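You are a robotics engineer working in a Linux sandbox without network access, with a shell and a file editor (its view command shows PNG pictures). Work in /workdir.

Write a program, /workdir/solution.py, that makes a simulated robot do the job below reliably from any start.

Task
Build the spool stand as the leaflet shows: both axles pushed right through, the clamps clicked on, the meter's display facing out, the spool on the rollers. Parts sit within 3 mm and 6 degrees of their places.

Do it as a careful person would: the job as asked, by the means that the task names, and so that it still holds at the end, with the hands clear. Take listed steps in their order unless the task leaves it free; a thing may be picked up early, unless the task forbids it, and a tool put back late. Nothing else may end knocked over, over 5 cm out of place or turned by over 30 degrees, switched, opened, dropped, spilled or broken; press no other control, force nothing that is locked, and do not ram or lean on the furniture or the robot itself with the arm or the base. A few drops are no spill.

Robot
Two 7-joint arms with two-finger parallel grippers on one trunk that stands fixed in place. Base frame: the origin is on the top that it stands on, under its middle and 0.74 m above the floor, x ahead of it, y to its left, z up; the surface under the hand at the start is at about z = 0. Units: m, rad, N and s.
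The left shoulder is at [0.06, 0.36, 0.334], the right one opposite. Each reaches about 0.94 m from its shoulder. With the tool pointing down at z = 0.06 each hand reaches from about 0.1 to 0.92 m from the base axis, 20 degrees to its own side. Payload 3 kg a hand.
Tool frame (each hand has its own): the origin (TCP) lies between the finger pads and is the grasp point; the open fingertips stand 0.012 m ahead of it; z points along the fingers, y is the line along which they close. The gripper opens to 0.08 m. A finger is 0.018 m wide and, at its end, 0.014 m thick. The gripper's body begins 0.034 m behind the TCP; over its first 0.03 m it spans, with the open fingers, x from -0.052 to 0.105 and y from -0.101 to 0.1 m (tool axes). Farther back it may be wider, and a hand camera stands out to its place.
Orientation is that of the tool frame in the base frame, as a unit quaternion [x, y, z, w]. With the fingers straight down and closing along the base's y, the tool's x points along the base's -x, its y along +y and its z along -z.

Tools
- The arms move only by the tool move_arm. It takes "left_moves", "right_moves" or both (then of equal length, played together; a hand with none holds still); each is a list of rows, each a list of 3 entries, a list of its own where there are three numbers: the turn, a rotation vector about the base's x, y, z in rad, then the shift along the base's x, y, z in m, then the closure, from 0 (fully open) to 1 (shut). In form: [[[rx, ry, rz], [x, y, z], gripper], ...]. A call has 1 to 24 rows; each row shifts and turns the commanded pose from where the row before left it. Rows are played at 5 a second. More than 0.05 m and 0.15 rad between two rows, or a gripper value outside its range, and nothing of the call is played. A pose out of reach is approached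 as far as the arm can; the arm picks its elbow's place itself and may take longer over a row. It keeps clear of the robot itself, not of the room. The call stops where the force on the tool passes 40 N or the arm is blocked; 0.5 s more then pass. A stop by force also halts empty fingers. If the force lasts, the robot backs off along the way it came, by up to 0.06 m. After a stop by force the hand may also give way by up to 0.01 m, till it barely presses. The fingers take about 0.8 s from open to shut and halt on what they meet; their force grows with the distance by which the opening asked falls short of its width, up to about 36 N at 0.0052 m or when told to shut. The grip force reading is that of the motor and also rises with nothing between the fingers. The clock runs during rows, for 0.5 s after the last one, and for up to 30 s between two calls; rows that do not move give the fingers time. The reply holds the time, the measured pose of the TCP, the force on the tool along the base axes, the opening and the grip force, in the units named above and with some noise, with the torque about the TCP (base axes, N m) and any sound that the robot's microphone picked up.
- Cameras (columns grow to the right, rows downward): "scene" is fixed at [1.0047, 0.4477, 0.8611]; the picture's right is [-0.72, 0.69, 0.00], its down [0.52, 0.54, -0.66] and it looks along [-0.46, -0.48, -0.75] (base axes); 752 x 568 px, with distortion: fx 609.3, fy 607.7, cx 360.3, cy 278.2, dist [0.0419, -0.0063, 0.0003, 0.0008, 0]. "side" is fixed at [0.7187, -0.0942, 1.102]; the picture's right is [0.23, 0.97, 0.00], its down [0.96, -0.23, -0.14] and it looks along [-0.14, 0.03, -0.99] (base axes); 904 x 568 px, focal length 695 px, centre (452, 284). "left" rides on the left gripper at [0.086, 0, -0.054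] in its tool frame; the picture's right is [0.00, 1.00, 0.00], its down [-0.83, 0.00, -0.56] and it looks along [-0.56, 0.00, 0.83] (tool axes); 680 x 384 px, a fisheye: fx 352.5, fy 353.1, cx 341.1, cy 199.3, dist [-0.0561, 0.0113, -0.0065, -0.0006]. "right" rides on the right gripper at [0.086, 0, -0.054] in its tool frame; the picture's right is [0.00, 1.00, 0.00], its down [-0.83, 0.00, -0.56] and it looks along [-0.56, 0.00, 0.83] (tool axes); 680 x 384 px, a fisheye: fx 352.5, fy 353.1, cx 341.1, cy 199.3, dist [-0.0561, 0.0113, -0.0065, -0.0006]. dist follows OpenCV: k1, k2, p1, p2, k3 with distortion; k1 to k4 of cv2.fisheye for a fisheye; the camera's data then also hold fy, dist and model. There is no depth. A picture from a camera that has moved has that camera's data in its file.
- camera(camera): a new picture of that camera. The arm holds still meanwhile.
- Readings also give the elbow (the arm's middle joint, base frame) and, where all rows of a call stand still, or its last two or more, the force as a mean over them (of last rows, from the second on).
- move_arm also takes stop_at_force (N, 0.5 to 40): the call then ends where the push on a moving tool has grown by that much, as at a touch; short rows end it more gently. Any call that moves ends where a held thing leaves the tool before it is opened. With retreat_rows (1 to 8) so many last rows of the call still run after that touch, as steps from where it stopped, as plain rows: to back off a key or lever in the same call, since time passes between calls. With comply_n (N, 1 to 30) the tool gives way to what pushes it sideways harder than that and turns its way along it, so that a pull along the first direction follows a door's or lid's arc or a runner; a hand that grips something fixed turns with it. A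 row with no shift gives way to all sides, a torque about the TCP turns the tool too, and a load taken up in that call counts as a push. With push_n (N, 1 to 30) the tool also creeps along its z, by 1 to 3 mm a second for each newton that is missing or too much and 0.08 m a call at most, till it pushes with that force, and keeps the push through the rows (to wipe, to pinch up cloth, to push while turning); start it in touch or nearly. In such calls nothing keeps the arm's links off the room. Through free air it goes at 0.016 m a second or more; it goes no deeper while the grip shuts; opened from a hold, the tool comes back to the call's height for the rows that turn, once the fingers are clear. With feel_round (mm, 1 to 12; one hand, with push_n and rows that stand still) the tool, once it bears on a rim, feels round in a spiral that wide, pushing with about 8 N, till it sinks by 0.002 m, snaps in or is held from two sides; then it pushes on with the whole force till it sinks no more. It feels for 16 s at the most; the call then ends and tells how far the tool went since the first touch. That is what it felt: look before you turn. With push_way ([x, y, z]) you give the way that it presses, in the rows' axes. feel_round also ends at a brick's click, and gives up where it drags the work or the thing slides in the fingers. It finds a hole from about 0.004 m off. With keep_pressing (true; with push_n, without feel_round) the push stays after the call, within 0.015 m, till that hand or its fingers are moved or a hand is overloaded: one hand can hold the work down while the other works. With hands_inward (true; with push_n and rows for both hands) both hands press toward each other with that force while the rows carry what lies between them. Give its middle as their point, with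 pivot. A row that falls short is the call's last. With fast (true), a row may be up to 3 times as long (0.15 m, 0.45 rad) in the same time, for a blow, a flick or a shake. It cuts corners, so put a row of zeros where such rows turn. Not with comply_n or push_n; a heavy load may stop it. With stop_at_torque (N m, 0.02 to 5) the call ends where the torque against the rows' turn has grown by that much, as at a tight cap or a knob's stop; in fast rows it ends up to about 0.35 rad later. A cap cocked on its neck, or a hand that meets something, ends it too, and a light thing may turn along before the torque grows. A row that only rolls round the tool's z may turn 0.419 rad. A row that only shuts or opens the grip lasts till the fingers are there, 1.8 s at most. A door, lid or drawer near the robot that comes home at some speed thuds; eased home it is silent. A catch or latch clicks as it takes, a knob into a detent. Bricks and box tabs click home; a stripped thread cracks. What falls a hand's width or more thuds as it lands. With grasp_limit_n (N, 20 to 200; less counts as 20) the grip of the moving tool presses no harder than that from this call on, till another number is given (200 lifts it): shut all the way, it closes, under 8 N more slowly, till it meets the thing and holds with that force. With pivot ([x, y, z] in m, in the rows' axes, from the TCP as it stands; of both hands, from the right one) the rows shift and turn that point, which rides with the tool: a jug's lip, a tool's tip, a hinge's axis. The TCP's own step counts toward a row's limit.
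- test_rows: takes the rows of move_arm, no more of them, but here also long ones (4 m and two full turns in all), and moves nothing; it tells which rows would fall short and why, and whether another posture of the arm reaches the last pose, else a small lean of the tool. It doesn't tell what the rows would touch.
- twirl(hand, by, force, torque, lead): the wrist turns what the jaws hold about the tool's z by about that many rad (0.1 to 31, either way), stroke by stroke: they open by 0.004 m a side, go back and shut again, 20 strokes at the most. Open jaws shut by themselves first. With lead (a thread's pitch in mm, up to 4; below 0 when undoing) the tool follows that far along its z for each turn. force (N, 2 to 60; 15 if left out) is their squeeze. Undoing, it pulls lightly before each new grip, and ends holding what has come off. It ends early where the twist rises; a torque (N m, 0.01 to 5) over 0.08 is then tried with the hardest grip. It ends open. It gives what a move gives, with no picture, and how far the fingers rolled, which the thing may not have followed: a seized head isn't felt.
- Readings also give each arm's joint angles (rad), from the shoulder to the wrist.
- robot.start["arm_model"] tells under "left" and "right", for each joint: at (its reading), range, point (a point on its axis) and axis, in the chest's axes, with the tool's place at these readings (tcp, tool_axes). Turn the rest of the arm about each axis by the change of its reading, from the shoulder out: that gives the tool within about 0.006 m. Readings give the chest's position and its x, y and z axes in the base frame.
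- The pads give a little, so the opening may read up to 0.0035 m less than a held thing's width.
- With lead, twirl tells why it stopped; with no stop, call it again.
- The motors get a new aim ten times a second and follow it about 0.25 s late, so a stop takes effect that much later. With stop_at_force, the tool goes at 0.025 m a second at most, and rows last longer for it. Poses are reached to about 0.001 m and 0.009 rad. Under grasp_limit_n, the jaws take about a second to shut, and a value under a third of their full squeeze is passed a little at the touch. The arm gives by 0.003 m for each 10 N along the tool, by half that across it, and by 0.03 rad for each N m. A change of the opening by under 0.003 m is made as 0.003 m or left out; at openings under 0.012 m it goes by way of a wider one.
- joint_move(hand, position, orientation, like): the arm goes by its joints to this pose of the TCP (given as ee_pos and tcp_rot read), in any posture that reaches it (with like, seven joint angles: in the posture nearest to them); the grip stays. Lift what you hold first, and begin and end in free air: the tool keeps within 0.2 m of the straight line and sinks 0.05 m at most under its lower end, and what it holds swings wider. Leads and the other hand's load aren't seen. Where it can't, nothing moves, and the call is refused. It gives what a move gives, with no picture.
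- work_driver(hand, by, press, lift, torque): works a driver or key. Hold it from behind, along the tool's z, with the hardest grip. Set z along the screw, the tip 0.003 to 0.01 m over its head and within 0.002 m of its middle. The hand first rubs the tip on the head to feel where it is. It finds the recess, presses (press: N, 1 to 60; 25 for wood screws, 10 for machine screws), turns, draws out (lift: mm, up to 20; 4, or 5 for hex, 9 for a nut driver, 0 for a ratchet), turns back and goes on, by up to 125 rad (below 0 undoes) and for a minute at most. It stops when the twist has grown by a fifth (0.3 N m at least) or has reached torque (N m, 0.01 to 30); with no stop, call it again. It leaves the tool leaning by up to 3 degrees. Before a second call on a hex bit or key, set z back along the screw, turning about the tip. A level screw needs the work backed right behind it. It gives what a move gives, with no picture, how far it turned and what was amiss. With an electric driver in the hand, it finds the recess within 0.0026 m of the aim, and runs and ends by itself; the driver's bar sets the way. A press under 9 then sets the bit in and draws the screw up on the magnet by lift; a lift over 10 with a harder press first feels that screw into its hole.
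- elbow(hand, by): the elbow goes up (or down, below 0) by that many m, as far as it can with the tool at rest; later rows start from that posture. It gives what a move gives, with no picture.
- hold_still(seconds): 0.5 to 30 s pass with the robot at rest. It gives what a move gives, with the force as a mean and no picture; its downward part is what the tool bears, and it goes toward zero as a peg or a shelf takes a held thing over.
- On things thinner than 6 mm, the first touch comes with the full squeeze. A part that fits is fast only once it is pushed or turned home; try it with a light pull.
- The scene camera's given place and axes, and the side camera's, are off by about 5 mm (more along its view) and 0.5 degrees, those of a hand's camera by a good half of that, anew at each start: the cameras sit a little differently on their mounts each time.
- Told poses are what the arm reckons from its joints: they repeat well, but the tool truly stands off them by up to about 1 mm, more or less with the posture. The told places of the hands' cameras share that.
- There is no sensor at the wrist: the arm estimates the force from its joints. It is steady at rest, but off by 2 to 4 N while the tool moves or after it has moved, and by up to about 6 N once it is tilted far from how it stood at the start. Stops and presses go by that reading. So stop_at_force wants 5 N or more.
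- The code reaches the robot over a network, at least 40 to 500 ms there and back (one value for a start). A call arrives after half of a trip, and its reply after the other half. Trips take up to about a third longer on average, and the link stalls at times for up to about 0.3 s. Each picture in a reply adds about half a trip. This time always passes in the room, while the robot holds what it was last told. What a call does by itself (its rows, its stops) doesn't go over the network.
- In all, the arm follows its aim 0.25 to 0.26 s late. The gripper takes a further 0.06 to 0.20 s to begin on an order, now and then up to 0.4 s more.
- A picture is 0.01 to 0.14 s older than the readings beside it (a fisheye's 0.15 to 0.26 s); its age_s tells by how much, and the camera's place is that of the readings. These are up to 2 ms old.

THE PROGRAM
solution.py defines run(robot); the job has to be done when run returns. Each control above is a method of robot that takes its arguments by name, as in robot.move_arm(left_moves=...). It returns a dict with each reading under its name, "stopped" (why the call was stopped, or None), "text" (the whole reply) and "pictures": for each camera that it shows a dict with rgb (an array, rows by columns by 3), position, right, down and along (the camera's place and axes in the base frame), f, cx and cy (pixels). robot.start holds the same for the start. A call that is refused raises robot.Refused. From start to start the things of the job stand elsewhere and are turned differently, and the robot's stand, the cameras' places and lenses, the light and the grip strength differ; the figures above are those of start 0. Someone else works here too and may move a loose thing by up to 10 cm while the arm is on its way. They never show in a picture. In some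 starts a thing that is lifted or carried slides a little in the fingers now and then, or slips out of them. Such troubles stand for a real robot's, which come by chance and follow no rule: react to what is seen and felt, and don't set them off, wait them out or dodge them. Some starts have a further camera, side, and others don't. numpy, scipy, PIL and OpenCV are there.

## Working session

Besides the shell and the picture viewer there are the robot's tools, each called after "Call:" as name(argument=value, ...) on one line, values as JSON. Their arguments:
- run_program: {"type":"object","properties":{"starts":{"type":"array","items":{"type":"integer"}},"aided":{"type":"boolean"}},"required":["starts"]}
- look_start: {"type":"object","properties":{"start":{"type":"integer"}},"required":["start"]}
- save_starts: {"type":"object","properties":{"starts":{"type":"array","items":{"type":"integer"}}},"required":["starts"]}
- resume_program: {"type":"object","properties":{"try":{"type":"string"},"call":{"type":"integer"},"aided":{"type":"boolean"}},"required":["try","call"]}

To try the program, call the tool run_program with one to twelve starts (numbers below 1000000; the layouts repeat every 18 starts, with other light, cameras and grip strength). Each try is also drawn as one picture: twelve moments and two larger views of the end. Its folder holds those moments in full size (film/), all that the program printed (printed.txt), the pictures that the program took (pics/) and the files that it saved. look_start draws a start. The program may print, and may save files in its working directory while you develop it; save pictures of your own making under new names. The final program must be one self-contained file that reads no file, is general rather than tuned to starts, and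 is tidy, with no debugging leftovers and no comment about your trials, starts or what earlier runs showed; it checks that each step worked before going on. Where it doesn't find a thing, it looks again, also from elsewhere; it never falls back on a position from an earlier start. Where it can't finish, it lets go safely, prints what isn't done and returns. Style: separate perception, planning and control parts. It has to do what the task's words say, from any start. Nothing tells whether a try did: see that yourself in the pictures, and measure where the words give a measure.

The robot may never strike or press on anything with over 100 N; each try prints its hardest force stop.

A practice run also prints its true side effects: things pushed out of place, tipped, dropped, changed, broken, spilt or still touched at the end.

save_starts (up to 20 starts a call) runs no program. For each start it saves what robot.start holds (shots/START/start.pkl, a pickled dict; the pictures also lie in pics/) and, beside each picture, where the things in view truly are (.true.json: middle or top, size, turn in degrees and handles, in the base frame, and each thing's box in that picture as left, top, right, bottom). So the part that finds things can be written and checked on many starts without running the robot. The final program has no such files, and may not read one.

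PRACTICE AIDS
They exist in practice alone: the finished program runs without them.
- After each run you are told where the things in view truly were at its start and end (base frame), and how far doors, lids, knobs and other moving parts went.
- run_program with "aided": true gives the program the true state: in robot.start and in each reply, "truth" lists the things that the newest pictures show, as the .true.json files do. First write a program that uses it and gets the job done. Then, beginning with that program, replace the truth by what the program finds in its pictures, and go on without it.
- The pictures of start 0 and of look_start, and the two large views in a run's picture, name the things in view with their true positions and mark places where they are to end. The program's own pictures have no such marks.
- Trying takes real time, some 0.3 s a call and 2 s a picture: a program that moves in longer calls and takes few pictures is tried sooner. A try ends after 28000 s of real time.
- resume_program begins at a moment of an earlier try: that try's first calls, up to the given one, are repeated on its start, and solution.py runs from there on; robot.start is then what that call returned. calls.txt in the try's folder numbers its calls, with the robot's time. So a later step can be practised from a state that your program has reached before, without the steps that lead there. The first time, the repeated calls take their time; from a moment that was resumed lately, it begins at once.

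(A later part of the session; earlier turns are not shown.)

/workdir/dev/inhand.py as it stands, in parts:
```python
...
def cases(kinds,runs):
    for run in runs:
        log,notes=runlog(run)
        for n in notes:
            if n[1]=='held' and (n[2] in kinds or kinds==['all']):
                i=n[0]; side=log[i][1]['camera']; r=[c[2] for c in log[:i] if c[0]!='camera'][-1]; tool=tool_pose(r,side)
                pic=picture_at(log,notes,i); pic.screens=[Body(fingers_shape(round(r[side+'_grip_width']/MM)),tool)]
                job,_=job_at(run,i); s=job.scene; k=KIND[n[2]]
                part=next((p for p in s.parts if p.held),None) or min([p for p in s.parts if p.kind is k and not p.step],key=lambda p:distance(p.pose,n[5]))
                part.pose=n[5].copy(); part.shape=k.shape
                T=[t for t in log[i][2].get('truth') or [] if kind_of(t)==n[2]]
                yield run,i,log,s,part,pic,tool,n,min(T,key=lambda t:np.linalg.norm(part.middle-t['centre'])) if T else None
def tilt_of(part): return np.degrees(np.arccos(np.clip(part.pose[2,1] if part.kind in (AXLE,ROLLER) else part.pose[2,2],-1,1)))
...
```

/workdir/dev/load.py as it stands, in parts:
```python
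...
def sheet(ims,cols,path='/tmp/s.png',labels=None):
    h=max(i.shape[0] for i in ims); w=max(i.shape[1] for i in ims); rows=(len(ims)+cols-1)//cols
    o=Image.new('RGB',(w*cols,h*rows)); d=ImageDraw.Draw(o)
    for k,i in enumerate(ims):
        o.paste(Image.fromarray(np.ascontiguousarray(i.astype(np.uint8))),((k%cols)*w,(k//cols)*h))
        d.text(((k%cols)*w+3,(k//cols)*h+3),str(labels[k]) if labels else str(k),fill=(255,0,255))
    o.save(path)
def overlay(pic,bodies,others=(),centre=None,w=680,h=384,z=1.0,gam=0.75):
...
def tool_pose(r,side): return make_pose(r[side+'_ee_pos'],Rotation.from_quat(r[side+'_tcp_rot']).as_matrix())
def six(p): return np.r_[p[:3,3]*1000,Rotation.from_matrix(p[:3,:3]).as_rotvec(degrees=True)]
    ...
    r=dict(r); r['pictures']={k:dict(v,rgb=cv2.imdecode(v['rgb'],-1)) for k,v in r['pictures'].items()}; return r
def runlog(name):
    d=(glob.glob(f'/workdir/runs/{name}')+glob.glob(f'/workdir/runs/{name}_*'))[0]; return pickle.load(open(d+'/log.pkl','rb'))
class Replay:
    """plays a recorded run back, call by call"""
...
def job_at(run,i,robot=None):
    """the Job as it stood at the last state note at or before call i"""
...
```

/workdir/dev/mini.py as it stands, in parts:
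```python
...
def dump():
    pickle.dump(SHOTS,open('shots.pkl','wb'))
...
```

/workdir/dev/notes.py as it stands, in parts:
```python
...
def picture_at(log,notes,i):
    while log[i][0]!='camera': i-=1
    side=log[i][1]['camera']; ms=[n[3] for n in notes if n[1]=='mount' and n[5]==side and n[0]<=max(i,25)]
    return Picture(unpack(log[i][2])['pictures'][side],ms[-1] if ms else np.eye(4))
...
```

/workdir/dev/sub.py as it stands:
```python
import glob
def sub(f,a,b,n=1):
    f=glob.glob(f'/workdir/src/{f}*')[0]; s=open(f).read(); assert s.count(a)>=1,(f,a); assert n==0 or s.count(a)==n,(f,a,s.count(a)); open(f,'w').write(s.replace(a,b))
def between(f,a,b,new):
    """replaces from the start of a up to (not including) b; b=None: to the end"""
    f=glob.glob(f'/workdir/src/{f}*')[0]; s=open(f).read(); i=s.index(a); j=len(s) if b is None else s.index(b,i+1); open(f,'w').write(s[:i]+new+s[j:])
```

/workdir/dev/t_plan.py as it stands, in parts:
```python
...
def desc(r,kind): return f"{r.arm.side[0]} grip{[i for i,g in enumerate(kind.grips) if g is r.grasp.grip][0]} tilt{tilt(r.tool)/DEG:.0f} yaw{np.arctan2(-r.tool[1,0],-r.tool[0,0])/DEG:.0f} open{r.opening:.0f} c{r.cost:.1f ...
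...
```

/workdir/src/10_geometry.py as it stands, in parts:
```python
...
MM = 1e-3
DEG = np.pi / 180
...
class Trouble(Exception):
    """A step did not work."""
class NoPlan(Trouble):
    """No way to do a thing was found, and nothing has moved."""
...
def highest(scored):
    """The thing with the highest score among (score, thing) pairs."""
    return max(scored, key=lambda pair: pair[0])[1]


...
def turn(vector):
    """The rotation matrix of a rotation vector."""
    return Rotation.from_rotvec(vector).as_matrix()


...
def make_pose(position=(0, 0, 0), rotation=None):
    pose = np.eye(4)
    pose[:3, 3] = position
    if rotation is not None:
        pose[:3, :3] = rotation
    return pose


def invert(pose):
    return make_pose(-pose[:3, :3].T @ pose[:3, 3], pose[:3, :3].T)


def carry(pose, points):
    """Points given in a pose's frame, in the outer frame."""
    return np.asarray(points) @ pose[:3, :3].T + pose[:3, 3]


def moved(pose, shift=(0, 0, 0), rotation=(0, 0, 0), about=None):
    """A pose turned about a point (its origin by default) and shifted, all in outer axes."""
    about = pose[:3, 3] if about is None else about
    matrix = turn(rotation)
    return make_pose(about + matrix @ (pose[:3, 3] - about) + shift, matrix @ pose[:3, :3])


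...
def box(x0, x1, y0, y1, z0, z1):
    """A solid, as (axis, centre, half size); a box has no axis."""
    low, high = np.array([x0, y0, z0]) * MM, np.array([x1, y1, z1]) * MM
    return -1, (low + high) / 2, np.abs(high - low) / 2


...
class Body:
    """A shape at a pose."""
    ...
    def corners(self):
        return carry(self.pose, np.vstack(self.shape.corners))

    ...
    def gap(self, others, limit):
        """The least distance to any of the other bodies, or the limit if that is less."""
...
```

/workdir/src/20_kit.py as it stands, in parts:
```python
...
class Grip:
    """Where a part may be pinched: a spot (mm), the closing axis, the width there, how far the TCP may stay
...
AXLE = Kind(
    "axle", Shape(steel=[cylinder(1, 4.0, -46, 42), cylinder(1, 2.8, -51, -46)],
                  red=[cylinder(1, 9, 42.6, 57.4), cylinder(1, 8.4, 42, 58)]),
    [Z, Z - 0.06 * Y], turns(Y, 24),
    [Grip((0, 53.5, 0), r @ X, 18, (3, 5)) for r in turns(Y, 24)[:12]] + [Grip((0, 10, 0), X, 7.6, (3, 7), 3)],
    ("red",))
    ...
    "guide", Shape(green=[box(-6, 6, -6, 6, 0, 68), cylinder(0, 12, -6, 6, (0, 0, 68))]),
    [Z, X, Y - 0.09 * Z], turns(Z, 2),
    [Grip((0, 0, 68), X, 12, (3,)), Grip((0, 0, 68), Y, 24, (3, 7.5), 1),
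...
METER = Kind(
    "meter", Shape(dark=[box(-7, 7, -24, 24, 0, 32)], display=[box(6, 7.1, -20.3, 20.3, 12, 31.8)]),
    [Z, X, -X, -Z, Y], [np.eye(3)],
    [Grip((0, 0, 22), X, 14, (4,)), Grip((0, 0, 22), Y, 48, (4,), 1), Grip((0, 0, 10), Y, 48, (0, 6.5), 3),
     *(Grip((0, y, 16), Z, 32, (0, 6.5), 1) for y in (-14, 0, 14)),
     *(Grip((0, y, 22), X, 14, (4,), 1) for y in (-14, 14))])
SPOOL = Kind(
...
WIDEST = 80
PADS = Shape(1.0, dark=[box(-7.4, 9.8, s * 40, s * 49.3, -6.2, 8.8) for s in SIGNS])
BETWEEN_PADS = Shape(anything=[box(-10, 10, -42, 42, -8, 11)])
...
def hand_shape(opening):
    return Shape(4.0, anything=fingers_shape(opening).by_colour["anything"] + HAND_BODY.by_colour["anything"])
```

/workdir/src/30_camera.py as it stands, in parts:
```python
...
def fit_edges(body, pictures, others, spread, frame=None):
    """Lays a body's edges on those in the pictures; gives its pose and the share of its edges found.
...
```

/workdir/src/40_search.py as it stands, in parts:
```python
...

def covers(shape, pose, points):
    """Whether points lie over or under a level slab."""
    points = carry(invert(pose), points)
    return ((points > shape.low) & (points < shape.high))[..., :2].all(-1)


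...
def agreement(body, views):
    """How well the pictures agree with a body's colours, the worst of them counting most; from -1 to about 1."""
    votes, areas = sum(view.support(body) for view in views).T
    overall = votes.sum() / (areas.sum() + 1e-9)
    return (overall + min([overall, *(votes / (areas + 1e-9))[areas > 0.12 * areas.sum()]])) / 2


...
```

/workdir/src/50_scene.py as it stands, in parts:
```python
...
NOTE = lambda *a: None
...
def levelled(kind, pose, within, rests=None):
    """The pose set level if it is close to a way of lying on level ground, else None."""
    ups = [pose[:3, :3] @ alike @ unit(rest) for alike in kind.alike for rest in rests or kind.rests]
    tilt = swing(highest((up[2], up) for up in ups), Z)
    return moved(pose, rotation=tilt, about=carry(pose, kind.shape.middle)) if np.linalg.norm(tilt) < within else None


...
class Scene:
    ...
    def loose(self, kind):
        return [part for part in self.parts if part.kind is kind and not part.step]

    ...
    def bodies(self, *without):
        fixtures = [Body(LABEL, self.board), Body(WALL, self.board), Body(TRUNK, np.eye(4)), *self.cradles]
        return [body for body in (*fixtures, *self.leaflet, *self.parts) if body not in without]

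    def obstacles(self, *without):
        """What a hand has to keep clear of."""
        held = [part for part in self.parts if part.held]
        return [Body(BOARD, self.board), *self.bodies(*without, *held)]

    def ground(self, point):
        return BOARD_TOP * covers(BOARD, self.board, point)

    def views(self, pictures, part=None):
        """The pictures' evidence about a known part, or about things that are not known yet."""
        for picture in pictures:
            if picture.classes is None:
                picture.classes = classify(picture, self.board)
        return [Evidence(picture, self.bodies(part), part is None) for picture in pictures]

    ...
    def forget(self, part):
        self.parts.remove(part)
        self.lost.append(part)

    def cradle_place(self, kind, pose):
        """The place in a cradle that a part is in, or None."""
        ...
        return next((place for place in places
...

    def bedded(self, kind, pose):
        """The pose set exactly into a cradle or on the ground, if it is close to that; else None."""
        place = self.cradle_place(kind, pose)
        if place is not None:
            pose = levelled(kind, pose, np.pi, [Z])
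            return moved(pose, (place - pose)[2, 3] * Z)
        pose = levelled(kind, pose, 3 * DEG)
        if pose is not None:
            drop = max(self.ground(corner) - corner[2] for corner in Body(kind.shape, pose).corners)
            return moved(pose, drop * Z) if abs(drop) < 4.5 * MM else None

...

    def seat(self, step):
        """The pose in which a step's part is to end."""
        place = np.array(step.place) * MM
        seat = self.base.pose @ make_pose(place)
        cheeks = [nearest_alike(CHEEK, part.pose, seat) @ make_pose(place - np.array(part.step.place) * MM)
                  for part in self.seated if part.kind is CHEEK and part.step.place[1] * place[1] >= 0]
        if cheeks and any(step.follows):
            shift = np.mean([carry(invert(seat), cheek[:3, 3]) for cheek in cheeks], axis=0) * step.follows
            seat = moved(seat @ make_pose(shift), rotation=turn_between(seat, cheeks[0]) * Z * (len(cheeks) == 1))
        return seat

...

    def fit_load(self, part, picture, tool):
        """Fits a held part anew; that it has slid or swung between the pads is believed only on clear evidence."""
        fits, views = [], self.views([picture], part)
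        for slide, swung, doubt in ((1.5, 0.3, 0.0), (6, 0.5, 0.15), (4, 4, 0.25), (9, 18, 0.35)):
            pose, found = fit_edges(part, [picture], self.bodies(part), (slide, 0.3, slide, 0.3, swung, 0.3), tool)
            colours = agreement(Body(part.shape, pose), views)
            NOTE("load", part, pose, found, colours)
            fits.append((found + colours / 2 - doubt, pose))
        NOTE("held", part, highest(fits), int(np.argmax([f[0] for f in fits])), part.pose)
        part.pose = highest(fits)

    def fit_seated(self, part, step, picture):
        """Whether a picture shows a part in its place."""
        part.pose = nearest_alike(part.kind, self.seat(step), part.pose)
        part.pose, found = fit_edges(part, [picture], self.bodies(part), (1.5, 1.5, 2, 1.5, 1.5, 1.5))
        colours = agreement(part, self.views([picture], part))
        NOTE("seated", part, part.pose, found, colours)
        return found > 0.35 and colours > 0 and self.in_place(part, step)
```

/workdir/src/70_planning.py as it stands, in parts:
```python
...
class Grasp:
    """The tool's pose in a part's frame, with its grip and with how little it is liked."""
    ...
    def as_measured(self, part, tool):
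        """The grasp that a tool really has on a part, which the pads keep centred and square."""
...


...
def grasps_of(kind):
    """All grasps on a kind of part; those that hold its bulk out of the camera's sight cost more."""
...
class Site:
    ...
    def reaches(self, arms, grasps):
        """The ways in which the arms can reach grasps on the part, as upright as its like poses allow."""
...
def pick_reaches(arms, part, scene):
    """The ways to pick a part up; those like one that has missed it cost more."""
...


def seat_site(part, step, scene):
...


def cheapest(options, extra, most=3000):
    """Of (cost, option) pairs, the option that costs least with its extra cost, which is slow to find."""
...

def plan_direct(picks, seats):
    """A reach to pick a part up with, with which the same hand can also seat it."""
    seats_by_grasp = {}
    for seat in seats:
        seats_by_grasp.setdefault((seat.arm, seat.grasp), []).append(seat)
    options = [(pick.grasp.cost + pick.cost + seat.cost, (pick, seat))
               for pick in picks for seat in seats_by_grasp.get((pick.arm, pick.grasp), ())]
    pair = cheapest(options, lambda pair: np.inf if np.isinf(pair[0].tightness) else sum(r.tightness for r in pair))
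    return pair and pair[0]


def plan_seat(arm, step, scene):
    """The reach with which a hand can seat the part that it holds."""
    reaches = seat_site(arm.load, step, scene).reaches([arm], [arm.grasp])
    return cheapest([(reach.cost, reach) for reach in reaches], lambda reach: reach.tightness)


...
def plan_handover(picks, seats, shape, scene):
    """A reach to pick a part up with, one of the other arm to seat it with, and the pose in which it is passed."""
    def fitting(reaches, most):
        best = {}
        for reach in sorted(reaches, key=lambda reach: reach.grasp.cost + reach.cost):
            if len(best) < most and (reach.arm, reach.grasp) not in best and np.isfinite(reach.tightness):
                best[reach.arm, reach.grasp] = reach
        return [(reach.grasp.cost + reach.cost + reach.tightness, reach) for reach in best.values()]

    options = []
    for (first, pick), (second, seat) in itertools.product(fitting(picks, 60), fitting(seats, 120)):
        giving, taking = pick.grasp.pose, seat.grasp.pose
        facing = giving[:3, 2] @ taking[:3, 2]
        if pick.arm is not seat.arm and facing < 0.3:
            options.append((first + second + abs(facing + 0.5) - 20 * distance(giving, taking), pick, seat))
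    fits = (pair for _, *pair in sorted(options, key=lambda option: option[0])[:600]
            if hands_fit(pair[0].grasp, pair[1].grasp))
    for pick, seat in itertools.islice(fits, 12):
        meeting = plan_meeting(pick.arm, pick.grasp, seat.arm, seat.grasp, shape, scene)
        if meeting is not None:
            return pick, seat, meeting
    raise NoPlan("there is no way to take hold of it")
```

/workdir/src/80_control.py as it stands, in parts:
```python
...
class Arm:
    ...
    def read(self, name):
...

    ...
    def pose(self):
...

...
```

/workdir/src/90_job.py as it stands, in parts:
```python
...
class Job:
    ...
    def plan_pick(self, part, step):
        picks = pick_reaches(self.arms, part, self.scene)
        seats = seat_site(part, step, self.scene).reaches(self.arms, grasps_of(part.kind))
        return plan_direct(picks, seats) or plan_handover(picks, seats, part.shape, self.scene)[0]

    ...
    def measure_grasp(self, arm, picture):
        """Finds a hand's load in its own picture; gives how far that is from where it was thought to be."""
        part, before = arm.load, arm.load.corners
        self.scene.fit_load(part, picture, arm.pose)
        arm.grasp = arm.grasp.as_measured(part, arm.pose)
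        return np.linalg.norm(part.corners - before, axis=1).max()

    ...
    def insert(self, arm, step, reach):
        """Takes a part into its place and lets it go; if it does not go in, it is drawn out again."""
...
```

View /tmp/s.png

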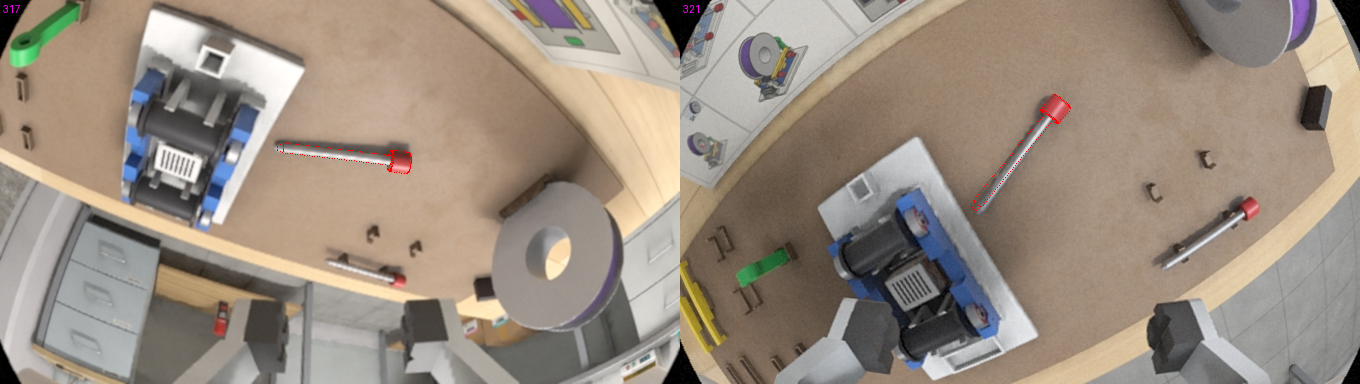

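```bash
cd /workdir; export OMP_NUM_THREADS=1; python - <<'E'
import sys; sys.path.insert(0,'dev')
from sub import *
sub('20','[Z, Z - 0.06 * Y]','[Z, Z + 0.056 * Y]')
sub('20','[Z, X, Y - 0.09 * Z]','[Z, X, Y + 0.088 * Z]')
E
python - <<'E'
import sys; sys.path.insert(0,'dev')
from load import *
from notes import picture_at
from t_plan import desc
job,step=job_at('023_start3',365); s=job.scene; m=s.loose(METER)[0]
print(six(m.pose),m.pose[:3,:3],six(s.board)); print(np.round(carry(invert(s.board),m.corners[:8])*1000))
print('bed',s.bedded(METER,m.pose))
picks=pick_reaches(job.arms,m,s); seats=seat_site(m,step,s).reaches(job.arms,grasps_of(METER))
ok=[r for r in picks if np.isfinite(r.tightness)]; print(len(picks),len(ok),len(seats),sum(np.isfinite(r.tightness) for r in seats))
for r in sorted(ok,key=lambda r:r.cost+r.grasp.cost)[:12]: print(desc(r,METER))
print()
for r in sorted([r for r in seats if np.isfinite(r.tightness)],key=lambda r:r.cost+r.grasp.cost)[:30]: print(desc(r,METER),np.round(r.grasp.pose[:3,2],2))
log,notes=runlog('023_start3')
sheet([overlay(picture_at(log,notes,i),[m],centre=m.middle,z=4,w=500,h=400) for i in (363,365)],2)
E
```

```text
[ 622.22  446.16    9.56 -100.12   42.59  100.12] [[-0.   -0.72 -0.69]
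 [-0.   -0.69  0.72]
 [-1.    0.   -0.  ]] [479.78 -10.15   0.     0.     0.     0.04]
[[160. 473.  17.]
 [138. 496.  17.]
 [125. 440.  17.]
 [103. 463.  17.]
 [160. 473.   3.]
 [138. 496.   3.]
 [125. 440.   3.]
 [103. 463.   3.]]
bed None
122 8 40 14
l grip3 tilt0 yaw44 open50 c0.9
l grip3 tilt0 yaw-136 open50 c1.0
l grip3 tilt15 yaw44 open42 c1.2
l grip3 tilt15 yaw-136 open42 c1.3
l grip3 tilt15 yaw-136 open42 c1.4
l grip3 tilt15 yaw44 open42 c1.7
l grip3 tilt30 yaw44 open38 c2.3
l grip3 tilt30 yaw-136 open38 c2.7

r grip1 tilt15 yaw0 open66 c2.4 [-0.26  0.   -0.97]
l grip1 tilt15 yaw0 open66 c2.4 [-0.26  0.   -0.97]
r grip1 tilt30 yaw0 open66 c2.4 [-0.5   0.   -0.87]
l grip1 tilt30 yaw0 open66 c2.4 [-0.5   0.   -0.87]
l grip1 tilt15 yaw-180 open66 c2.5 [-0.26 -0.   -0.97]
r grip1 tilt15 yaw-180 open66 c2.6 [-0.26 -0.   -0.97]
l grip1 tilt30 yaw-180 open66 c2.7 [-0.5  -0.   -0.87]
r grip1 tilt30 yaw-180 open66 c2.8 [-0.5  -0.   -0.87]
r grip1 tilt0 yaw0 open66 c3.0 [ 0.  0. -1.]
l grip1 tilt0 yaw0 open66 c3.0 [ 0.  0. -1.]
l grip1 tilt0 yaw-180 open66 c3.0 [ 0. -0. -1.]
r grip1 tilt0 yaw-180 open66 c3.1 [ 0. -0. -1.]
r grip1 tilt45 yaw0 open66 c3.5 [-0.71  0.   -0.71]
l grip1 tilt45 yaw0 open66 c3.7 [-0.71  0.   -0.71]
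```

View /tmp/s.png

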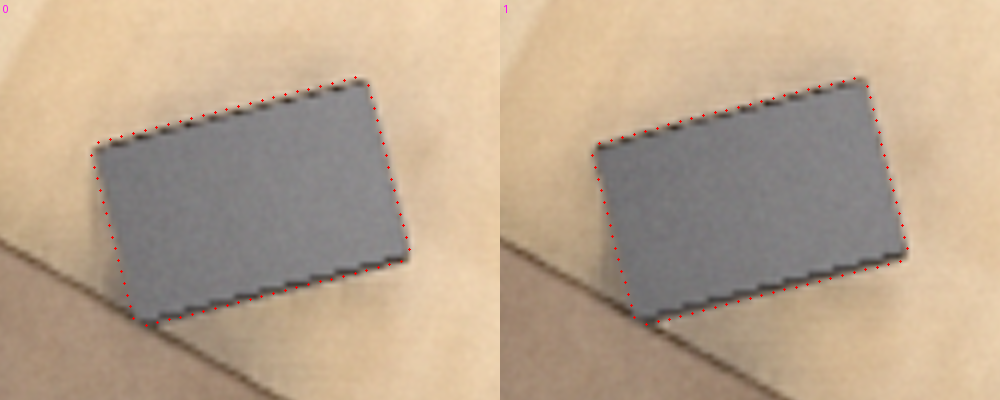

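```bash
cd /workdir; export OMP_NUM_THREADS=1; python - <<'E'
import sys; sys.path.insert(0,'dev')
from sub import *
sub('20','for y in (-14, 0, 14)),\n     *(Grip((0, y, 22), X','for y in (-10, 0, 10)),\n     *(Grip((0, y, 22), X')
sub('40','''def covers(shape, pose, points):
    """Whether points lie over or under a level slab."""
    points = carry(invert(pose), points)
    return ((points > shape.low) & (points < shape.high))[..., :2].all(-1)''','''def covers(shape, pose, points):
    """Whether points lie clearly over or under a level slab."""
    points = carry(invert(pose), points)
    return ((points > shape.low + 3 * MM) & (points < shape.high - 3 * MM))[..., :2].all(-1)''')
between('50','    def bedded(self','    def seat(self','''    def bedded(self, kind, pose, eye):
        """The pose set exactly into a cradle or on the ground, as seen from an eye, if it is close to that."""
        place = self.cradle_place(kind, pose)
        if place is not None:
            poses = [(levelled(kind, pose, np.pi, [Z]), (place - pose)[2, 3])]
        else:
            poses = [(level, max(self.ground(corner) - corner[2] for corner in Body(kind.shape, level).corners))
                     for rest in kind.rests if (level := levelled(kind, pose, 7 * DEG, [rest])) is not None]
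        ray = carry(pose, kind.shape.middle) - eye
        poses = [(-rise, moved(level, rise * ray / ray[2])) for level, rise in poses if -7 * MM < rise < 12 * MM]
        return highest(poses) if poses else None

    def confirm(self, part, pictures, spread):
        """Fits a loose part anew, from the last picture if it lies level; if it doesn't show there, it is forgotten."""
        others = self.bodies(part)
        pose, found = fit_edges(part, pictures, others, (spread,) * 6)
        sunk = min(corner[2] - self.ground(corner) for corner in Body(part.shape, pose).corners) < -3 * MM
        fits = [(found - 0.15 - 0.15 * sunk, (pose, found))]
        for start, share in ((pose, 0.5), (part.pose, 1)):
            if (start := self.bedded(part.kind, start, pictures[-1].eye)) is not None:
                freedom = np.array([1, 1, 0, 0, 0, 1]) * spread * share + (0, 0, 0.2, 0.05, 0.05, 0)
                fit = fit_edges(Body(part.shape, start), pictures[-1:], others, freedom)
                fits.append((fit[1], fit))
        pose, found = highest(fits)
        colours = agreement(Body(part.shape, pose), self.views(pictures[-1:], part))
        NOTE("confirm", part, pose, found, (colours, pose is not fits[0][1][0]))
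        if found < 0.45 or colours < 0.15:
            self.forget(part)
            raise Trouble(f"the {part.kind.name} is not where it was")
        part.pose, place = pose, self.cradle_place(part.kind, pose)
        if place is not None:
            self.board = moved(self.board, (pose - place)[:3, 3] * (1, 1, 0))

''')
sub('90','''        return plan_direct(picks, seats) or plan_handover(picks, seats, part.shape, self.scene)[0]''',
'''        reach = plan_direct(picks, seats)
        with contextlib.suppress(NoPlan):
            reach = reach or plan_handover(picks, seats, part.shape, self.scene)[0]
        reach = reach or easiest(picks)
        if not reach:
            raise NoPlan("there is no way to take hold of it")
        return reach''')
sub('70','''    raise NoPlan("there is no way to take hold of it")''','''    raise NoPlan("there is no way to pass it to the other hand")''')
sub('70','''def plan_direct(picks, seats):''','''def easiest(reaches):
    """The reach that costs least among those that have room, or None."""
    return cheapest([(reach.grasp.cost + reach.cost, reach) for reach in reaches], lambda reach: reach.tightness)


def plan_direct(picks, seats):''')
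sub('70','''    reaches = seat_site(arm.load, step, scene).reaches([arm], [arm.grasp])
    return cheapest([(reach.cost, reach) for reach in reaches], lambda reach: reach.tightness)''',
'''    return easiest(seat_site(arm.load, step, scene).reaches([arm], [arm.grasp]))''')
E
python - <<'E'
import sys; sys.path.insert(0,'dev')
from inhand import *
for run,i,log,s,part,pic,tool,n,t in cases(['all'],['020_start0','020_start4','021_start0','021_start4','022_start0','022_start3','023_start0','023_start3']):
    if t is None: continue
    e0=(part.middle-t['centre'])*1000; t0=tilt_of(part); part.pose=n[3]; e=(part.middle-t['centre'])*1000
    tt=lambda a:min(a,180-a)
    if np.linalg.norm(e0)>2.3 or np.linalg.norm(e)>2.3 or n[4]:
        print(run[-8:],i,n[2][:5],'before',np.round(e0,1),'%.1f'%t0,'after',np.round(e,1),'%.1f'%tilt_of(part),'true',t['tilt'],'h',n[4])
E
```

```text
Traceback (most recent call last):
  File "<stdin>", line 3, in <module>
  File "/workdir/dev/inhand.py", line 12, in cases
    job,_=job_at(run,i); s=job.scene; k=KIND[n[2]]
          ~~~~~~^^^^^^^
  File "/workdir/dev/load.py", line 91, in job_at
    R=Replay(run); n=[n for n in R.notes if n[1]=='state' and n[0]<=i][-1]; st=n[5]; job=Job(R); R.i=n[0]; s=job.scene
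                     ~~~~~~~~~~~~~~~~~~~~~~~~~~~~~~~~~~~~~~~~~~~~~~~~~^^^^
IndexError: list index out of range
```

```bash
cd /workdir; export OMP_NUM_THREADS=1; python - <<'E'
s=open('dev/load.py').read()
s=s.replace("""    R=Replay(run); n=[n for n in R.notes if n[1]=='state' and n[0]<=i][-1]; st=n[5]; job=Job(R); R.i=n[0]; s=job.scene
""","""    global find_board
    R=Replay(run); n=[n for n in R.notes if n[1]=='state' and n[0]<=i][-1]; st=n[5]
    keep,find_board=find_board,lambda p:st['board']; job=Job(R); find_board=keep; R.i=n[0]; s=job.scene
""")
s=s.replace("def runlog(name):","@lru_cache(maxsize=2)\ndef runlog(name):")
open('dev/load.py','w').write(s)
s=open('dev/inhand.py').read()
s=s.replace("if n[1]=='held' and (","if n[1]=='held' and any(m[1]=='state' and m[0]<=n[0] for m in notes) and (")
open('dev/inhand.py','w').write(s)
E
python - <<'E'
import sys; sys.path.insert(0,'dev')
from inhand import *
N=0
for run,i,log,s,part,pic,tool,n,t in cases(['all'],['021_start0','021_start4','022_start0','022_start3','023_start0','023_start3']):
    if t is None or n[2]=='axle': continue
    N+=1
    e0=(part.middle-t['centre'])*1000; t0=tilt_of(part); part.pose=n[3]; e=(part.middle-t['centre'])*1000
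    if np.linalg.norm(e0)>2.3 or np.linalg.norm(e)>2.3 or n[4]:
        print(run[-8:],i,n[2][:5],'before',np.round(e0,1),'%.1f'%t0,'after',np.round(e,1),'%.1f'%tilt_of(part),'true',t['tilt'],'h',n[4])
print(N)
E
```

```text
Traceback (most recent call last):
  File "<stdin>", line 4, in <module>
  File "/workdir/dev/inhand.py", line 13, in cases
    part=next((p for p in s.parts if p.held),None) or min([p for p in s.parts if p.kind is k and not p.step],key=lambda p:distance(p.pose,n[5]))
                                                      ~~~^^^^^^^^^^^^^^^^^^^^^^^^^^^^^^^^^^^^^^^^^^^^^^^^^^^^^^^^^^^^^^^^^^^^^^^^^^^^^^^^^^^^^^^
  File "/workdir/dev/inhand.py", line 13, in <lambda>
    part=next((p for p in s.parts if p.held),None) or min([p for p in s.parts if p.kind is k and not p.step],key=lambda p:distance(p.pose,n[5]))
                                                                                                                          ~~~~~~~~^^^^^^^^^^^^^
  File "/workdir/src/10_geometry.py", line 85, in distance
    return float(np.linalg.norm(first[:3, 3] - second[:3, 3]))
                                               ~~~~~~^^^^^^^
TypeError: 'int' object is not subscriptable
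```

```bash
cd /workdir; export OMP_NUM_THREADS=1; python - <<'E'
import sys; sys.path.insert(0,'dev')
from inhand import *
N=0
for run,i,log,s,part,pic,tool,n,t in cases(['all'],['022_start0','022_start3','023_start0','023_start3']):
    if t is None or n[2]=='axle': continue
    N+=1
    e0=(part.middle-t['centre'])*1000; t0=tilt_of(part); part.pose=n[3]; e=(part.middle-t['centre'])*1000
    if np.linalg.norm(e0)>2. or np.linalg.norm(e)>2. or n[4] or n[2]!='bearing' and n[2]!='roller' and t['tilt']>1:
        print(run[-8:],i,n[2][:5],'before',np.round(e0,1),'%.1f'%t0,'after',np.round(e,1),'%.1f'%tilt_of(part),'true',t['tilt'],'h',n[4])
print(N)
E
```

```text
2_start0 38 cartr before [-0.8 -0.3  1.7] 0.2 after [-1.4 -0.2  1.7] 0.4 true 0 h 0
2_start0 70 cheek before [ 0.7 -0.2 -1.2] 0.2 after [-1.4  0.2  1.7] 0.1 true 0 h 0
2_start0 206 beari before [-1.3 -0.3  1.6] 0.0 after [-1.6 -0.3  2.2] 0.0 true 89 h 0
2_start3 34 cartr before [-2.   0.3  1.1] 0.2 after [-1.6  0.3  1.2] 0.1 true 0 h 0
2_start3 50 cheek before [-1.6 -0.2 -0.2] 0.1 after [-2.  -0.2  0.9] 0.1 true 0 h 0
2_start3 57 cheek before [-1.4 -0.3  1.6] 0.1 after [-1.1 -0.1  1.5] 0.3 true 0 h 0
2_start3 77 cheek before [-1.  -0.5  1.1] 0.2 after [-1.5 -0.4  1.6] 0.2 true 1 h 0
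2_start3 156 beari before [-1.8  0.3  0.4] 0.0 after [-1.9  0.3  1. ] 0.0 true 91 h 0
2_start3 196 rolle before [-0.6 -0.3  0.6] 90.1 after [-1.2 -2.9  1.5] 90.0 true 90 h 0
2_start3 217 rolle before [-0.2 -0.8  1.2] 89.9 after [-0.4 -2.7  2.2] 90.0 true 90 h 0
3_start0 36 cartr before [-0.7  0.2  1.5] 0.1 after [-1.2  0.2  1.9] 0.1 true 0 h 0
3_start0 51 cheek before [-0.4 -0.4  1.8] 0.4 after [-0.7 -0.2  2. ] 1.1 true 2 h 0
3_start0 57 cheek before [-1.1  0.1  2.5] 0.4 after [-1.2  0.   2.1] 0.1 true 1 h 0
3_start0 221 rolle before [-0.  -2.  -0.4] 90.0 after [ 0.1 -1.   1.2] 89.9 true 90 h 0
3_start3 29 cartr before [-1.1 -0.5  0.3] 0.0 after [-2.2 -0.4  0.9] 0.0 true 0 h 0
3_start3 50 cheek before [-1.8  0.4 -0.2] 0.3 after [-2.1 -0.   0.9] 0.2 true 0 h 0
3_start3 76 cheek before [-1.7 -0.2  1. ] 0.1 after [-1.7 -0.   0.9] 0.3 true 0 h 0
3_start3 98 beari before [-1.2 -0.6  0.9] 0.1 after [-1.5 -0.5  1.2] 0.1 true 90 h 0
3_start3 140 beari before [-0.6  0.4  0.7] 0.2 after [-1.8  0.6  0.9] 0.1 true 90 h 0
3_start3 186 rolle before [-0.5 -0.4  0.5] 90.0 after [-1.1 -1.9  0.6] 89.7 true 90 h 0
78
```

```bash
cd /workdir; export OMP_NUM_THREADS=1; cat > /tmp/bias.py <<'E'
import sys; sys.path.insert(0,'/workdir/dev')
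from inhand import *
from collections import defaultdict
rows=defaultdict(list)
for run,i,log,s,part,pic,tool,n,t in cases(['all'],sys.argv[1:]):
    if t is None or tool[2,3]<0.07 and n[2]!='cartridge': continue
    part.pose=n[3]
    pose,found=fit_edges(part,[pic],s.bodies(part),(3,1,3,.3,.3,.3),tool)
    e=(carry(pose,part.shape.middle)-t['centre'])*1000@tool[:3,:3]
    bp,bf=fit_edges(s.base,[pic],s.bodies(s.base),(3,3,3,.2,.2,1)); eb=(bp[:3,3]-(.5,-.01,.008))*1000@tool[:3,:3]
    rows[(run,log[i][1]['camera'],n[2],round(np.degrees(np.arctan2(-tool[1,0],-tool[0,0]))/90)*90)].append(np.r_[e,found,eb])
for k,v in rows.items(): print(k,len(v),np.round(np.median(v,0),1))
E
python /tmp/bias.py 022_start0 022_start3 023_start0 023_start3
```

```text
('022_start0', 'right', 'cartridge', 0) 2 [ 1.1  0.1 -1.4  0.9  0.9 -0.1 -1.1]
('022_start0', 'right', 'cheek', 0) 2 [ 1.3  0.1 -1.3  0.6  1.  -0.  -1. ]
('022_start0', 'right', 'bearing', 0) 5 [-0.1 -0.2 -0.3  0.9  0.7 -0.5 -0.9]
('022_start0', 'right', 'roller', 90) 2 [ 0.6  0.3 -1.   0.8  1.2 -0.2 -0.7]
('022_start0', 'left', 'axle', -90) 1 [-0.2  1.1 -3.1  0.7 -0.9  0.3 -2.1]
('022_start0', 'right', 'axle', 90) 3 [ 3.2  0.4 -2.9  0.2  2.1 -0.  -1.2]
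('022_start3', 'right', 'cartridge', 0) 2 [ 1.5  0.2 -1.2  0.9  1.7  0.  -0.8]
('022_start3', 'right', 'cheek', 0) 2 [ 1.7  0.1 -0.8  0.6  1.8 -0.3 -0.7]
('022_start3', 'right', 'bearing', 0) 6 [ 1.3 -0.3 -0.5  0.9  1.4 -0.1 -0.4]
('022_start3', 'right', 'roller', 90) 2 [ 1.1  0.4 -1.4  0.8  1.3  0.5 -0.4]
('022_start3', 'left', 'axle', -90) 2 [-0.4  0.2 -3.8  0.8 -0.5  0.2 -1.4]
('022_start3', 'right', 'axle', 90) 3 [ 0.5  1.1 -0.2  0.2  1.5  0.6 -0.9]
('023_start0', 'right', 'cartridge', 0) 2 [ 0.8 -0.1 -1.2  0.8  0.8 -0.  -1.2]
('023_start0', 'right', 'cheek', 0) 2 [ 0.8  0.2 -1.5  0.6  0.7 -0.1 -1.1]
('023_start0', 'right', 'bearing', 0) 4 [-0.5  0.1 -0.4  1.   0.6 -0.1 -1. ]
('023_start0', 'right', 'roller', 90) 2 [ 1.   0.3 -1.2  0.8  1.1 -0.3 -0.7]
('023_start0', 'right', 'axle', 90) 7 [-0.1  0.3 -0.3  0.8  1.9  0.1 -1.3]
('023_start3', 'right', 'cartridge', 0) 2 [ 1.9 -0.1 -0.7  0.8  1.6  0.  -0.6]
('023_start3', 'right', 'cheek', 0) 2 [ 1.8 -0.1 -1.1  0.6  1.8 -0.2 -0.6]
('023_start3', 'right', 'bearing', 0) 5 [ 1.   0.  -0.5  1.   1.4  0.1 -0.5]
('023_start3', 'right', 'roller', 90) 2 [ 0.8  0.8 -0.5  0.8  1.   0.5 -0.3]
('023_start3', 'right', 'axle', 90) 3 [-0.4  0.6 -1.8  0.8  1.8  0.5 -0.9]
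('023_start3', 'left', 'axle', 90) 1 [ 0.4  0.7 -0.4  0.9  2.1  0.9 -1.2]
('023_start3', 'right', 'clamp', 0) 2 [ 1.1  0.2 -0.4  1.   1.7 -0.4 -0.8]
('023_start3', 'left', 'guide', -90) 2 [-0.1  0.3 -1.3  0.9  0.1  0.2 -0.6]
```

```bash
cd /workdir; export OMP_NUM_THREADS=1; python - <<'E'
import sys; sys.path.insert(0,'dev')
from sub import *
sub('20','box(-7.4, 9.8, s * 40, s * 49.3, -6.2, 8.8)','box(-8.5, 8.7, s * 40, s * 49.3, -5.5, 9.5)')
sub('90','''        arm.grasp = arm.grasp.as_measured(part, arm.pose)
        return np''','''        arm.grasp = Grasp(invert(part.pose) @ arm.pose, arm.grasp.grip)
        return np''')
E
cat > dev/t_load.py <<'E'
"""t_load.py RUN.. : perturbs the starting pose of every in-hand fit and stores all hypotheses' results"""
import sys; sys.path.insert(0,'/workdir/dev')
from inhand import *
HYP=[(1.5,.3),(1.5,1.5),(6,.5),(4,4),(2,10),(9,18)]
PERT=[(0,0,0),(0,-3,0),(0,-9,0),(3,2,0),(0,0,2),(0,0,-4),(0,-2,10),(0,-6,-20)]
out=[]; rng=np.random.default_rng(1)
for run,i,log,s,part,pic,tool,n,t in cases(['all'],sys.argv[2:]):
    if t is None or tool[2,3]<0.07 and n[2]!='cartridge' or n[2]=='axle' and (run<'023' or t['tilt']!=90): continue
    ref,f=fit_edges(part,[pic],s.bodies(part),(1.5,.4,1.5,.3,.5,.5),tool)
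    if np.linalg.norm(carry(ref,part.shape.middle)-t['centre'])>2.8*MM: continue
    views=s.views([pic],part)
    def err(pose):
        if len(part.kind.alike)>2: ends=np.outer([part.shape.low[1],part.shape.high[1]],Y)
        else: ends=np.array(list(itertools.product(*zip(part.shape.low,part.shape.high))))
        return np.linalg.norm(carry(pose,ends)-carry(ref,ends),axis=1).max()/MM
    for p in PERT:
        j=rng.normal(0,.5,3); part.pose=tool@make_pose(np.array([p[0]+j[0],.3*j[1],p[1]+j[2]])*MM,turn(p[2]*DEG*Y))@invert(tool)@ref
        row=[]
        for slide,swung in HYP:
            pose,found=fit_edges(part,[pic],s.bodies(part),(slide,.4,slide,.3,swung,.5),tool)
            row.append((found,agreement(Body(part.shape,pose),views),err(pose)))
        out.append((n[2],p,err(part.pose),np.array(row),run,i))
pickle.dump(out,open(sys.argv[1],'wb'))
E
(python dev/t_load.py /tmp/l1.pkl 022_start0 023_start3 & python dev/t_load.py /tmp/l2.pkl 022_start3 023_start0; wait); cat > /tmp/ev.py <<'E'
import pickle,numpy as np,sys
from collections import defaultdict
np.set_printoptions(precision=1,suppress=True,linewidth=200)
D=sum((pickle.load(open(f,'rb')) for f in ('/tmp/l1.pkl','/tmp/l2.pkl')),[])
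def show(doubt,cw=.5):
    R=defaultdict(lambda:defaultdict(list))
    for k,p,e0,row,run,i in D: R[k][p].append(row[np.argmax(row[:,0]+cw*row[:,1]-doubt),2])
    for k in R: print('%-9s'%k,len(R[k][(0,0,0)]),' | '.join('%4.1f %4.1f'%(np.median(v),max(v)) for v in R[k].values()))
if __name__=='__main__':
    print(list(dict.fromkeys(d[1] for d in D)))
    show(np.array([0,9,.15,.25,9,.35])); print(); show(np.array([0,.03,.05,.08,.1,.15]))
    print('best possible'); R=defaultdict(lambda:defaultdict(list))
    for k,p,e0,row,run,i in D: R[k][p].append(row[:,2].min())
    for k in R: print('%-9s'%k,len(R[k][(0,0,0)]),' | '.join('%4.1f %4.1f'%(np.median(v),max(v)) for v in R[k].values()))
E
python /tmp/ev.py
```

```text
[(0, 0, 0), (0, -3, 0), (0, -9, 0), (3, 2, 0), (0, 0, 2), (0, 0, -4), (0, -2, 10), (0, -6, -20)]
cartridge 8  0.2  0.4 |  0.3  0.6 |  0.2  8.4 |  0.3  0.8 |  2.5  7.3 |  2.8  7.1 |  5.4  9.6 | 30.6 32.2
cheek     8  0.1  0.4 |  0.1  0.3 |  0.2  0.5 |  0.1  0.3 |  2.5  3.8 |  7.3  8.0 |  0.7 17.5 | 31.2 32.2
bearing   20  0.4  1.2 |  0.9  4.0 |  3.2 10.2 |  1.6  6.7 |  0.2  1.3 |  0.4  2.1 |  1.2  4.9 |  7.9  8.7
roller    8  0.0  0.2 |  0.1  0.2 |  0.1  0.3 |  0.1  0.2 |  2.2  2.2 |  3.8  4.1 |  0.3  1.6 |  0.5  1.5
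axle      5  0.1  0.4 |  0.2  0.2 |  0.1 14.0 |  0.2  0.2 |  2.4  2.9 |  5.9  7.5 |  0.8 17.9 | 28.5 31.3
clamp     2  0.3  0.4 |  0.2  0.2 |  0.7  0.8 |  0.3  0.4 |  3.1  3.2 |  6.4  6.5 |  1.6  1.7 |  3.7  6.0
guide     2  0.2  0.3 |  2.2  2.3 | 11.1 11.6 |  0.5  0.5 |  2.3  2.3 |  4.0  4.3 | 10.7 11.0 |  2.1  2.2

cartridge 8  0.2  0.8 |  0.3  2.7 |  0.3 14.6 |  0.3  0.8 |  0.9  3.8 |  2.2  2.8 |  3.9  4.7 | 30.6 32.2
cheek     8  0.1  0.4 |  0.1  0.3 |  0.2  0.5 |  0.1  0.3 |  0.3  0.8 |  0.4  2.5 |  0.5  2.6 | 24.6 27.2
bearing   20  0.4  2.3 |  0.9 10.6 |  3.2 10.2 |  0.5  6.7 |  0.2  1.3 |  0.4  2.1 |  1.0  5.7 |  7.9  8.7
roller    8  0.0  0.2 |  0.1  0.2 |  0.1  0.3 |  0.1  1.1 |  2.1  2.2 |  0.6  1.4 |  0.3  1.6 |  0.3  0.5
axle      5  0.1  0.4 |  0.2  0.2 |  0.1 10.9 |  0.2  0.2 |  1.6  2.4 |  0.1  0.7 |  0.3  2.1 |  0.9 25.7
clamp     2  0.3  0.4 |  0.2  0.2 |  0.7  0.8 |  0.3  0.4 |  3.1  3.2 |  0.2  0.3 |  2.2  2.9 |  3.7  6.0
guide     2  0.2  0.3 |  2.2  2.3 |  8.7 10.5 |  0.5  0.5 |  2.3  2.3 |  2.6  4.3 |  7.1 10.3 |  3.1  4.2
best possible
cartridge 8  0.1  0.4 |  0.2  0.4 |  0.2  7.7 |  0.2  0.5 |  0.2  3.0 |  0.6  2.7 |  0.9  4.2 |  2.0 12.2
cheek     8  0.1  0.4 |  0.1  0.3 |  0.1  0.5 |  0.1  0.3 |  0.1  0.3 |  0.2  0.7 |  0.2  2.4 |  2.1  7.3
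bearing   20  0.3  1.0 |  0.2  2.7 |  2.7  9.9 |  0.4  6.7 |  0.2  1.3 |  0.2  2.1 |  0.2  4.9 |  7.9  8.7
roller    8  0.0  0.2 |  0.1  0.1 |  0.1  0.2 |  0.1  0.2 |  0.1  1.3 |  0.2  1.3 |  0.1  0.6 |  0.2  0.3
axle      5  0.1  0.4 |  0.1  0.2 |  0.1  8.4 |  0.1  0.2 |  0.1  0.9 |  0.1  0.3 |  0.1  0.9 |  0.9 11.3
clamp     2  0.3  0.4 |  0.2  0.2 |  0.4  0.4 |  0.3  0.4 |  1.2  1.4 |  0.2  0.3 |  1.1  1.3 |  2.9  4.4
guide     2  0.2  0.3 |  0.5  0.6 |  6.9  7.2 |  0.4  0.5 |  1.4  2.3 |  1.1  1.7 |  2.3  3.8 |  1.5  2.2
```

```bash
cd /tmp; python - <<'E'
from ev import *
W={(0,0,0):12,(0,-3,0):2,(0,-9,0):1,(3,2,0):.5,(0,0,2):1,(0,0,-4):1,(0,-2,10):.5,(0,-6,-20):.3}
A=np.array([d[3] for d in D]); w=np.array([W[d[1]] for d in D])
def cost(doubt,cw): 
    e=A[np.arange(len(A)),np.argmax(A[:,:,0]+cw*A[:,:,1]-doubt,1),2]; return (np.minimum(e,5)*w).sum()/w.sum()
base=np.array([0,.03,.06,.09,.11,.16])
for cw in (0,.25,.5,1,1.5): print(cw,np.round([cost(base*s,cw)*10 for s in (.25,.5,1,1.5,2)],1))
import itertools
for keep in itertools.combinations(range(1,6),3):
    d=np.full(6,9.); d[0]=0; d[list(keep)]=base[list(keep)]*.8; print(keep,'%.2f'%(cost(d,.5)*10))
E
```

```text
0 [7.5 6.7 6.  6.2 6.5]
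0.25 [7.  6.6 5.9 6.  6.1]
0.5 [7.  6.9 5.9 5.9 6. ]
1 [7.4 6.8 6.1 5.9 6.1]
1.5 [7.1 7.2 6.8 6.  6.2]
(1, 2, 3) 6.27
(1, 2, 4) 6.74
(1, 2, 5) 6.27
(1, 3, 4) 7.39
(1, 3, 5) 6.54
(1, 4, 5) 6.98
(2, 3, 4) 6.75
(2, 3, 5) 6.19
(2, 4, 5) 6.92
(3, 4, 5) 6.96
```

```bash
cd /workdir; export OMP_NUM_THREADS=1; python - <<'E'
import sys; sys.path.insert(0,'dev')
from sub import *
between('50','    def fit_load(self','    def fit_seated','''    def fit_load(self, part, picture, tool):
        """Fits a held part anew; that it has slid or swung between the pads is believed only on clear evidence."""
        views = self.views([picture], part)
        for _ in range(2):
            fits, before = [], part.corners
            for slide, swung, doubt in SLIDES:
                pose, found = fit_edges(part, [picture], self.bodies(part), (slide, 0.4, slide, 0.3, swung, 0.5), tool)
                colours = agreement(Body(part.shape, pose), views)
                NOTE("load", part, pose, found, colours)
                fits.append((found + colours / 2 - doubt, pose))
            NOTE("held", part, highest(fits), int(np.argmax([f[0] for f in fits])), part.pose)
            part.pose = highest(fits)
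            if np.linalg.norm(part.corners - before, axis=1).max() < 4 * MM:
                break

''')
sub('50','''DBG = 0
''','''# How far a held part may have slid (mm) and swung (degrees), and how much better it must then fit the picture.
SLIDES = [(1.5, 0.3, 0.0), (1.5, 1.5, 0.04), (6, 0.5, 0.08), (4, 4, 0.11), (9, 18, 0.2)]


DBG = 0
''')
E
python - <<'E'
import sys; sys.path.insert(0,'dev')
from load import *
from t_plan import desc
log,notes=runlog('023_start0')
job,step=job_at('023_start0',243); s=job.scene; a=job.busy; print(a.side,a.load.kind.name)
n=[n for n in notes if n[0]==243 and n[1]=='held'][0]; tool=tool_pose(log[242][2],a.side); print(six(tool),log[242][2][a.side+'_joint angles'])
for pose in (n[5],n[3]):
    a.grasp=Grasp(invert(pose)@tool,a.grasp.grip); site=seat_site(a.load,step,s); R=site.reaches([a],[a.grasp]); print(six(a.grasp.pose),[desc(r,AXLE) for r in R])
    for r in R:
        for o in s.obstacles(a.load):
            g=Body(hand_shape(24),r.tool).gap([o],.005)
            if g<.005: print('  ',getattr(o,'kind',None) and o.kind.name,round(g*1000,1))
E
```

```text
right axle
[ 462.6    41.     96.7  -118.8   119.48   15.64] [0.534, 0.417, 0.241, 2.267, 0.321, 0.3, -1.119]
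[  -0.1    52.28    4.78 -119.25  119.25   15.74] ['r grip0 tilt15 yaw90 open28 c2.9', 'r grip0 tilt21 yaw86 open18 c3.1', 'r grip0 tilt21 yaw94 open18 c3.1']
   cheek 1.6
   bearing 3.5
   base 4.7
   cheek -0.7
   roller -3.6
   bearing 2.5
   bearing 3.5
   cheek -0.2
   bearing 3.5
[   0.4    53.38    3.87 -118.8   118.77   16.49] ['r grip0 tilt16 yaw90 open18 c3.1', 'r grip0 tilt22 yaw86 open18 c3.2', 'r grip0 tilt22 yaw94 open18 c3.2']
   cheek 2.4
   bearing 4.1
   base 4.5
   cheek 0.0
   roller -5.0
   bearing 1.2
   bearing 4.1
   cheek 0.5
   bearing 4.1
```

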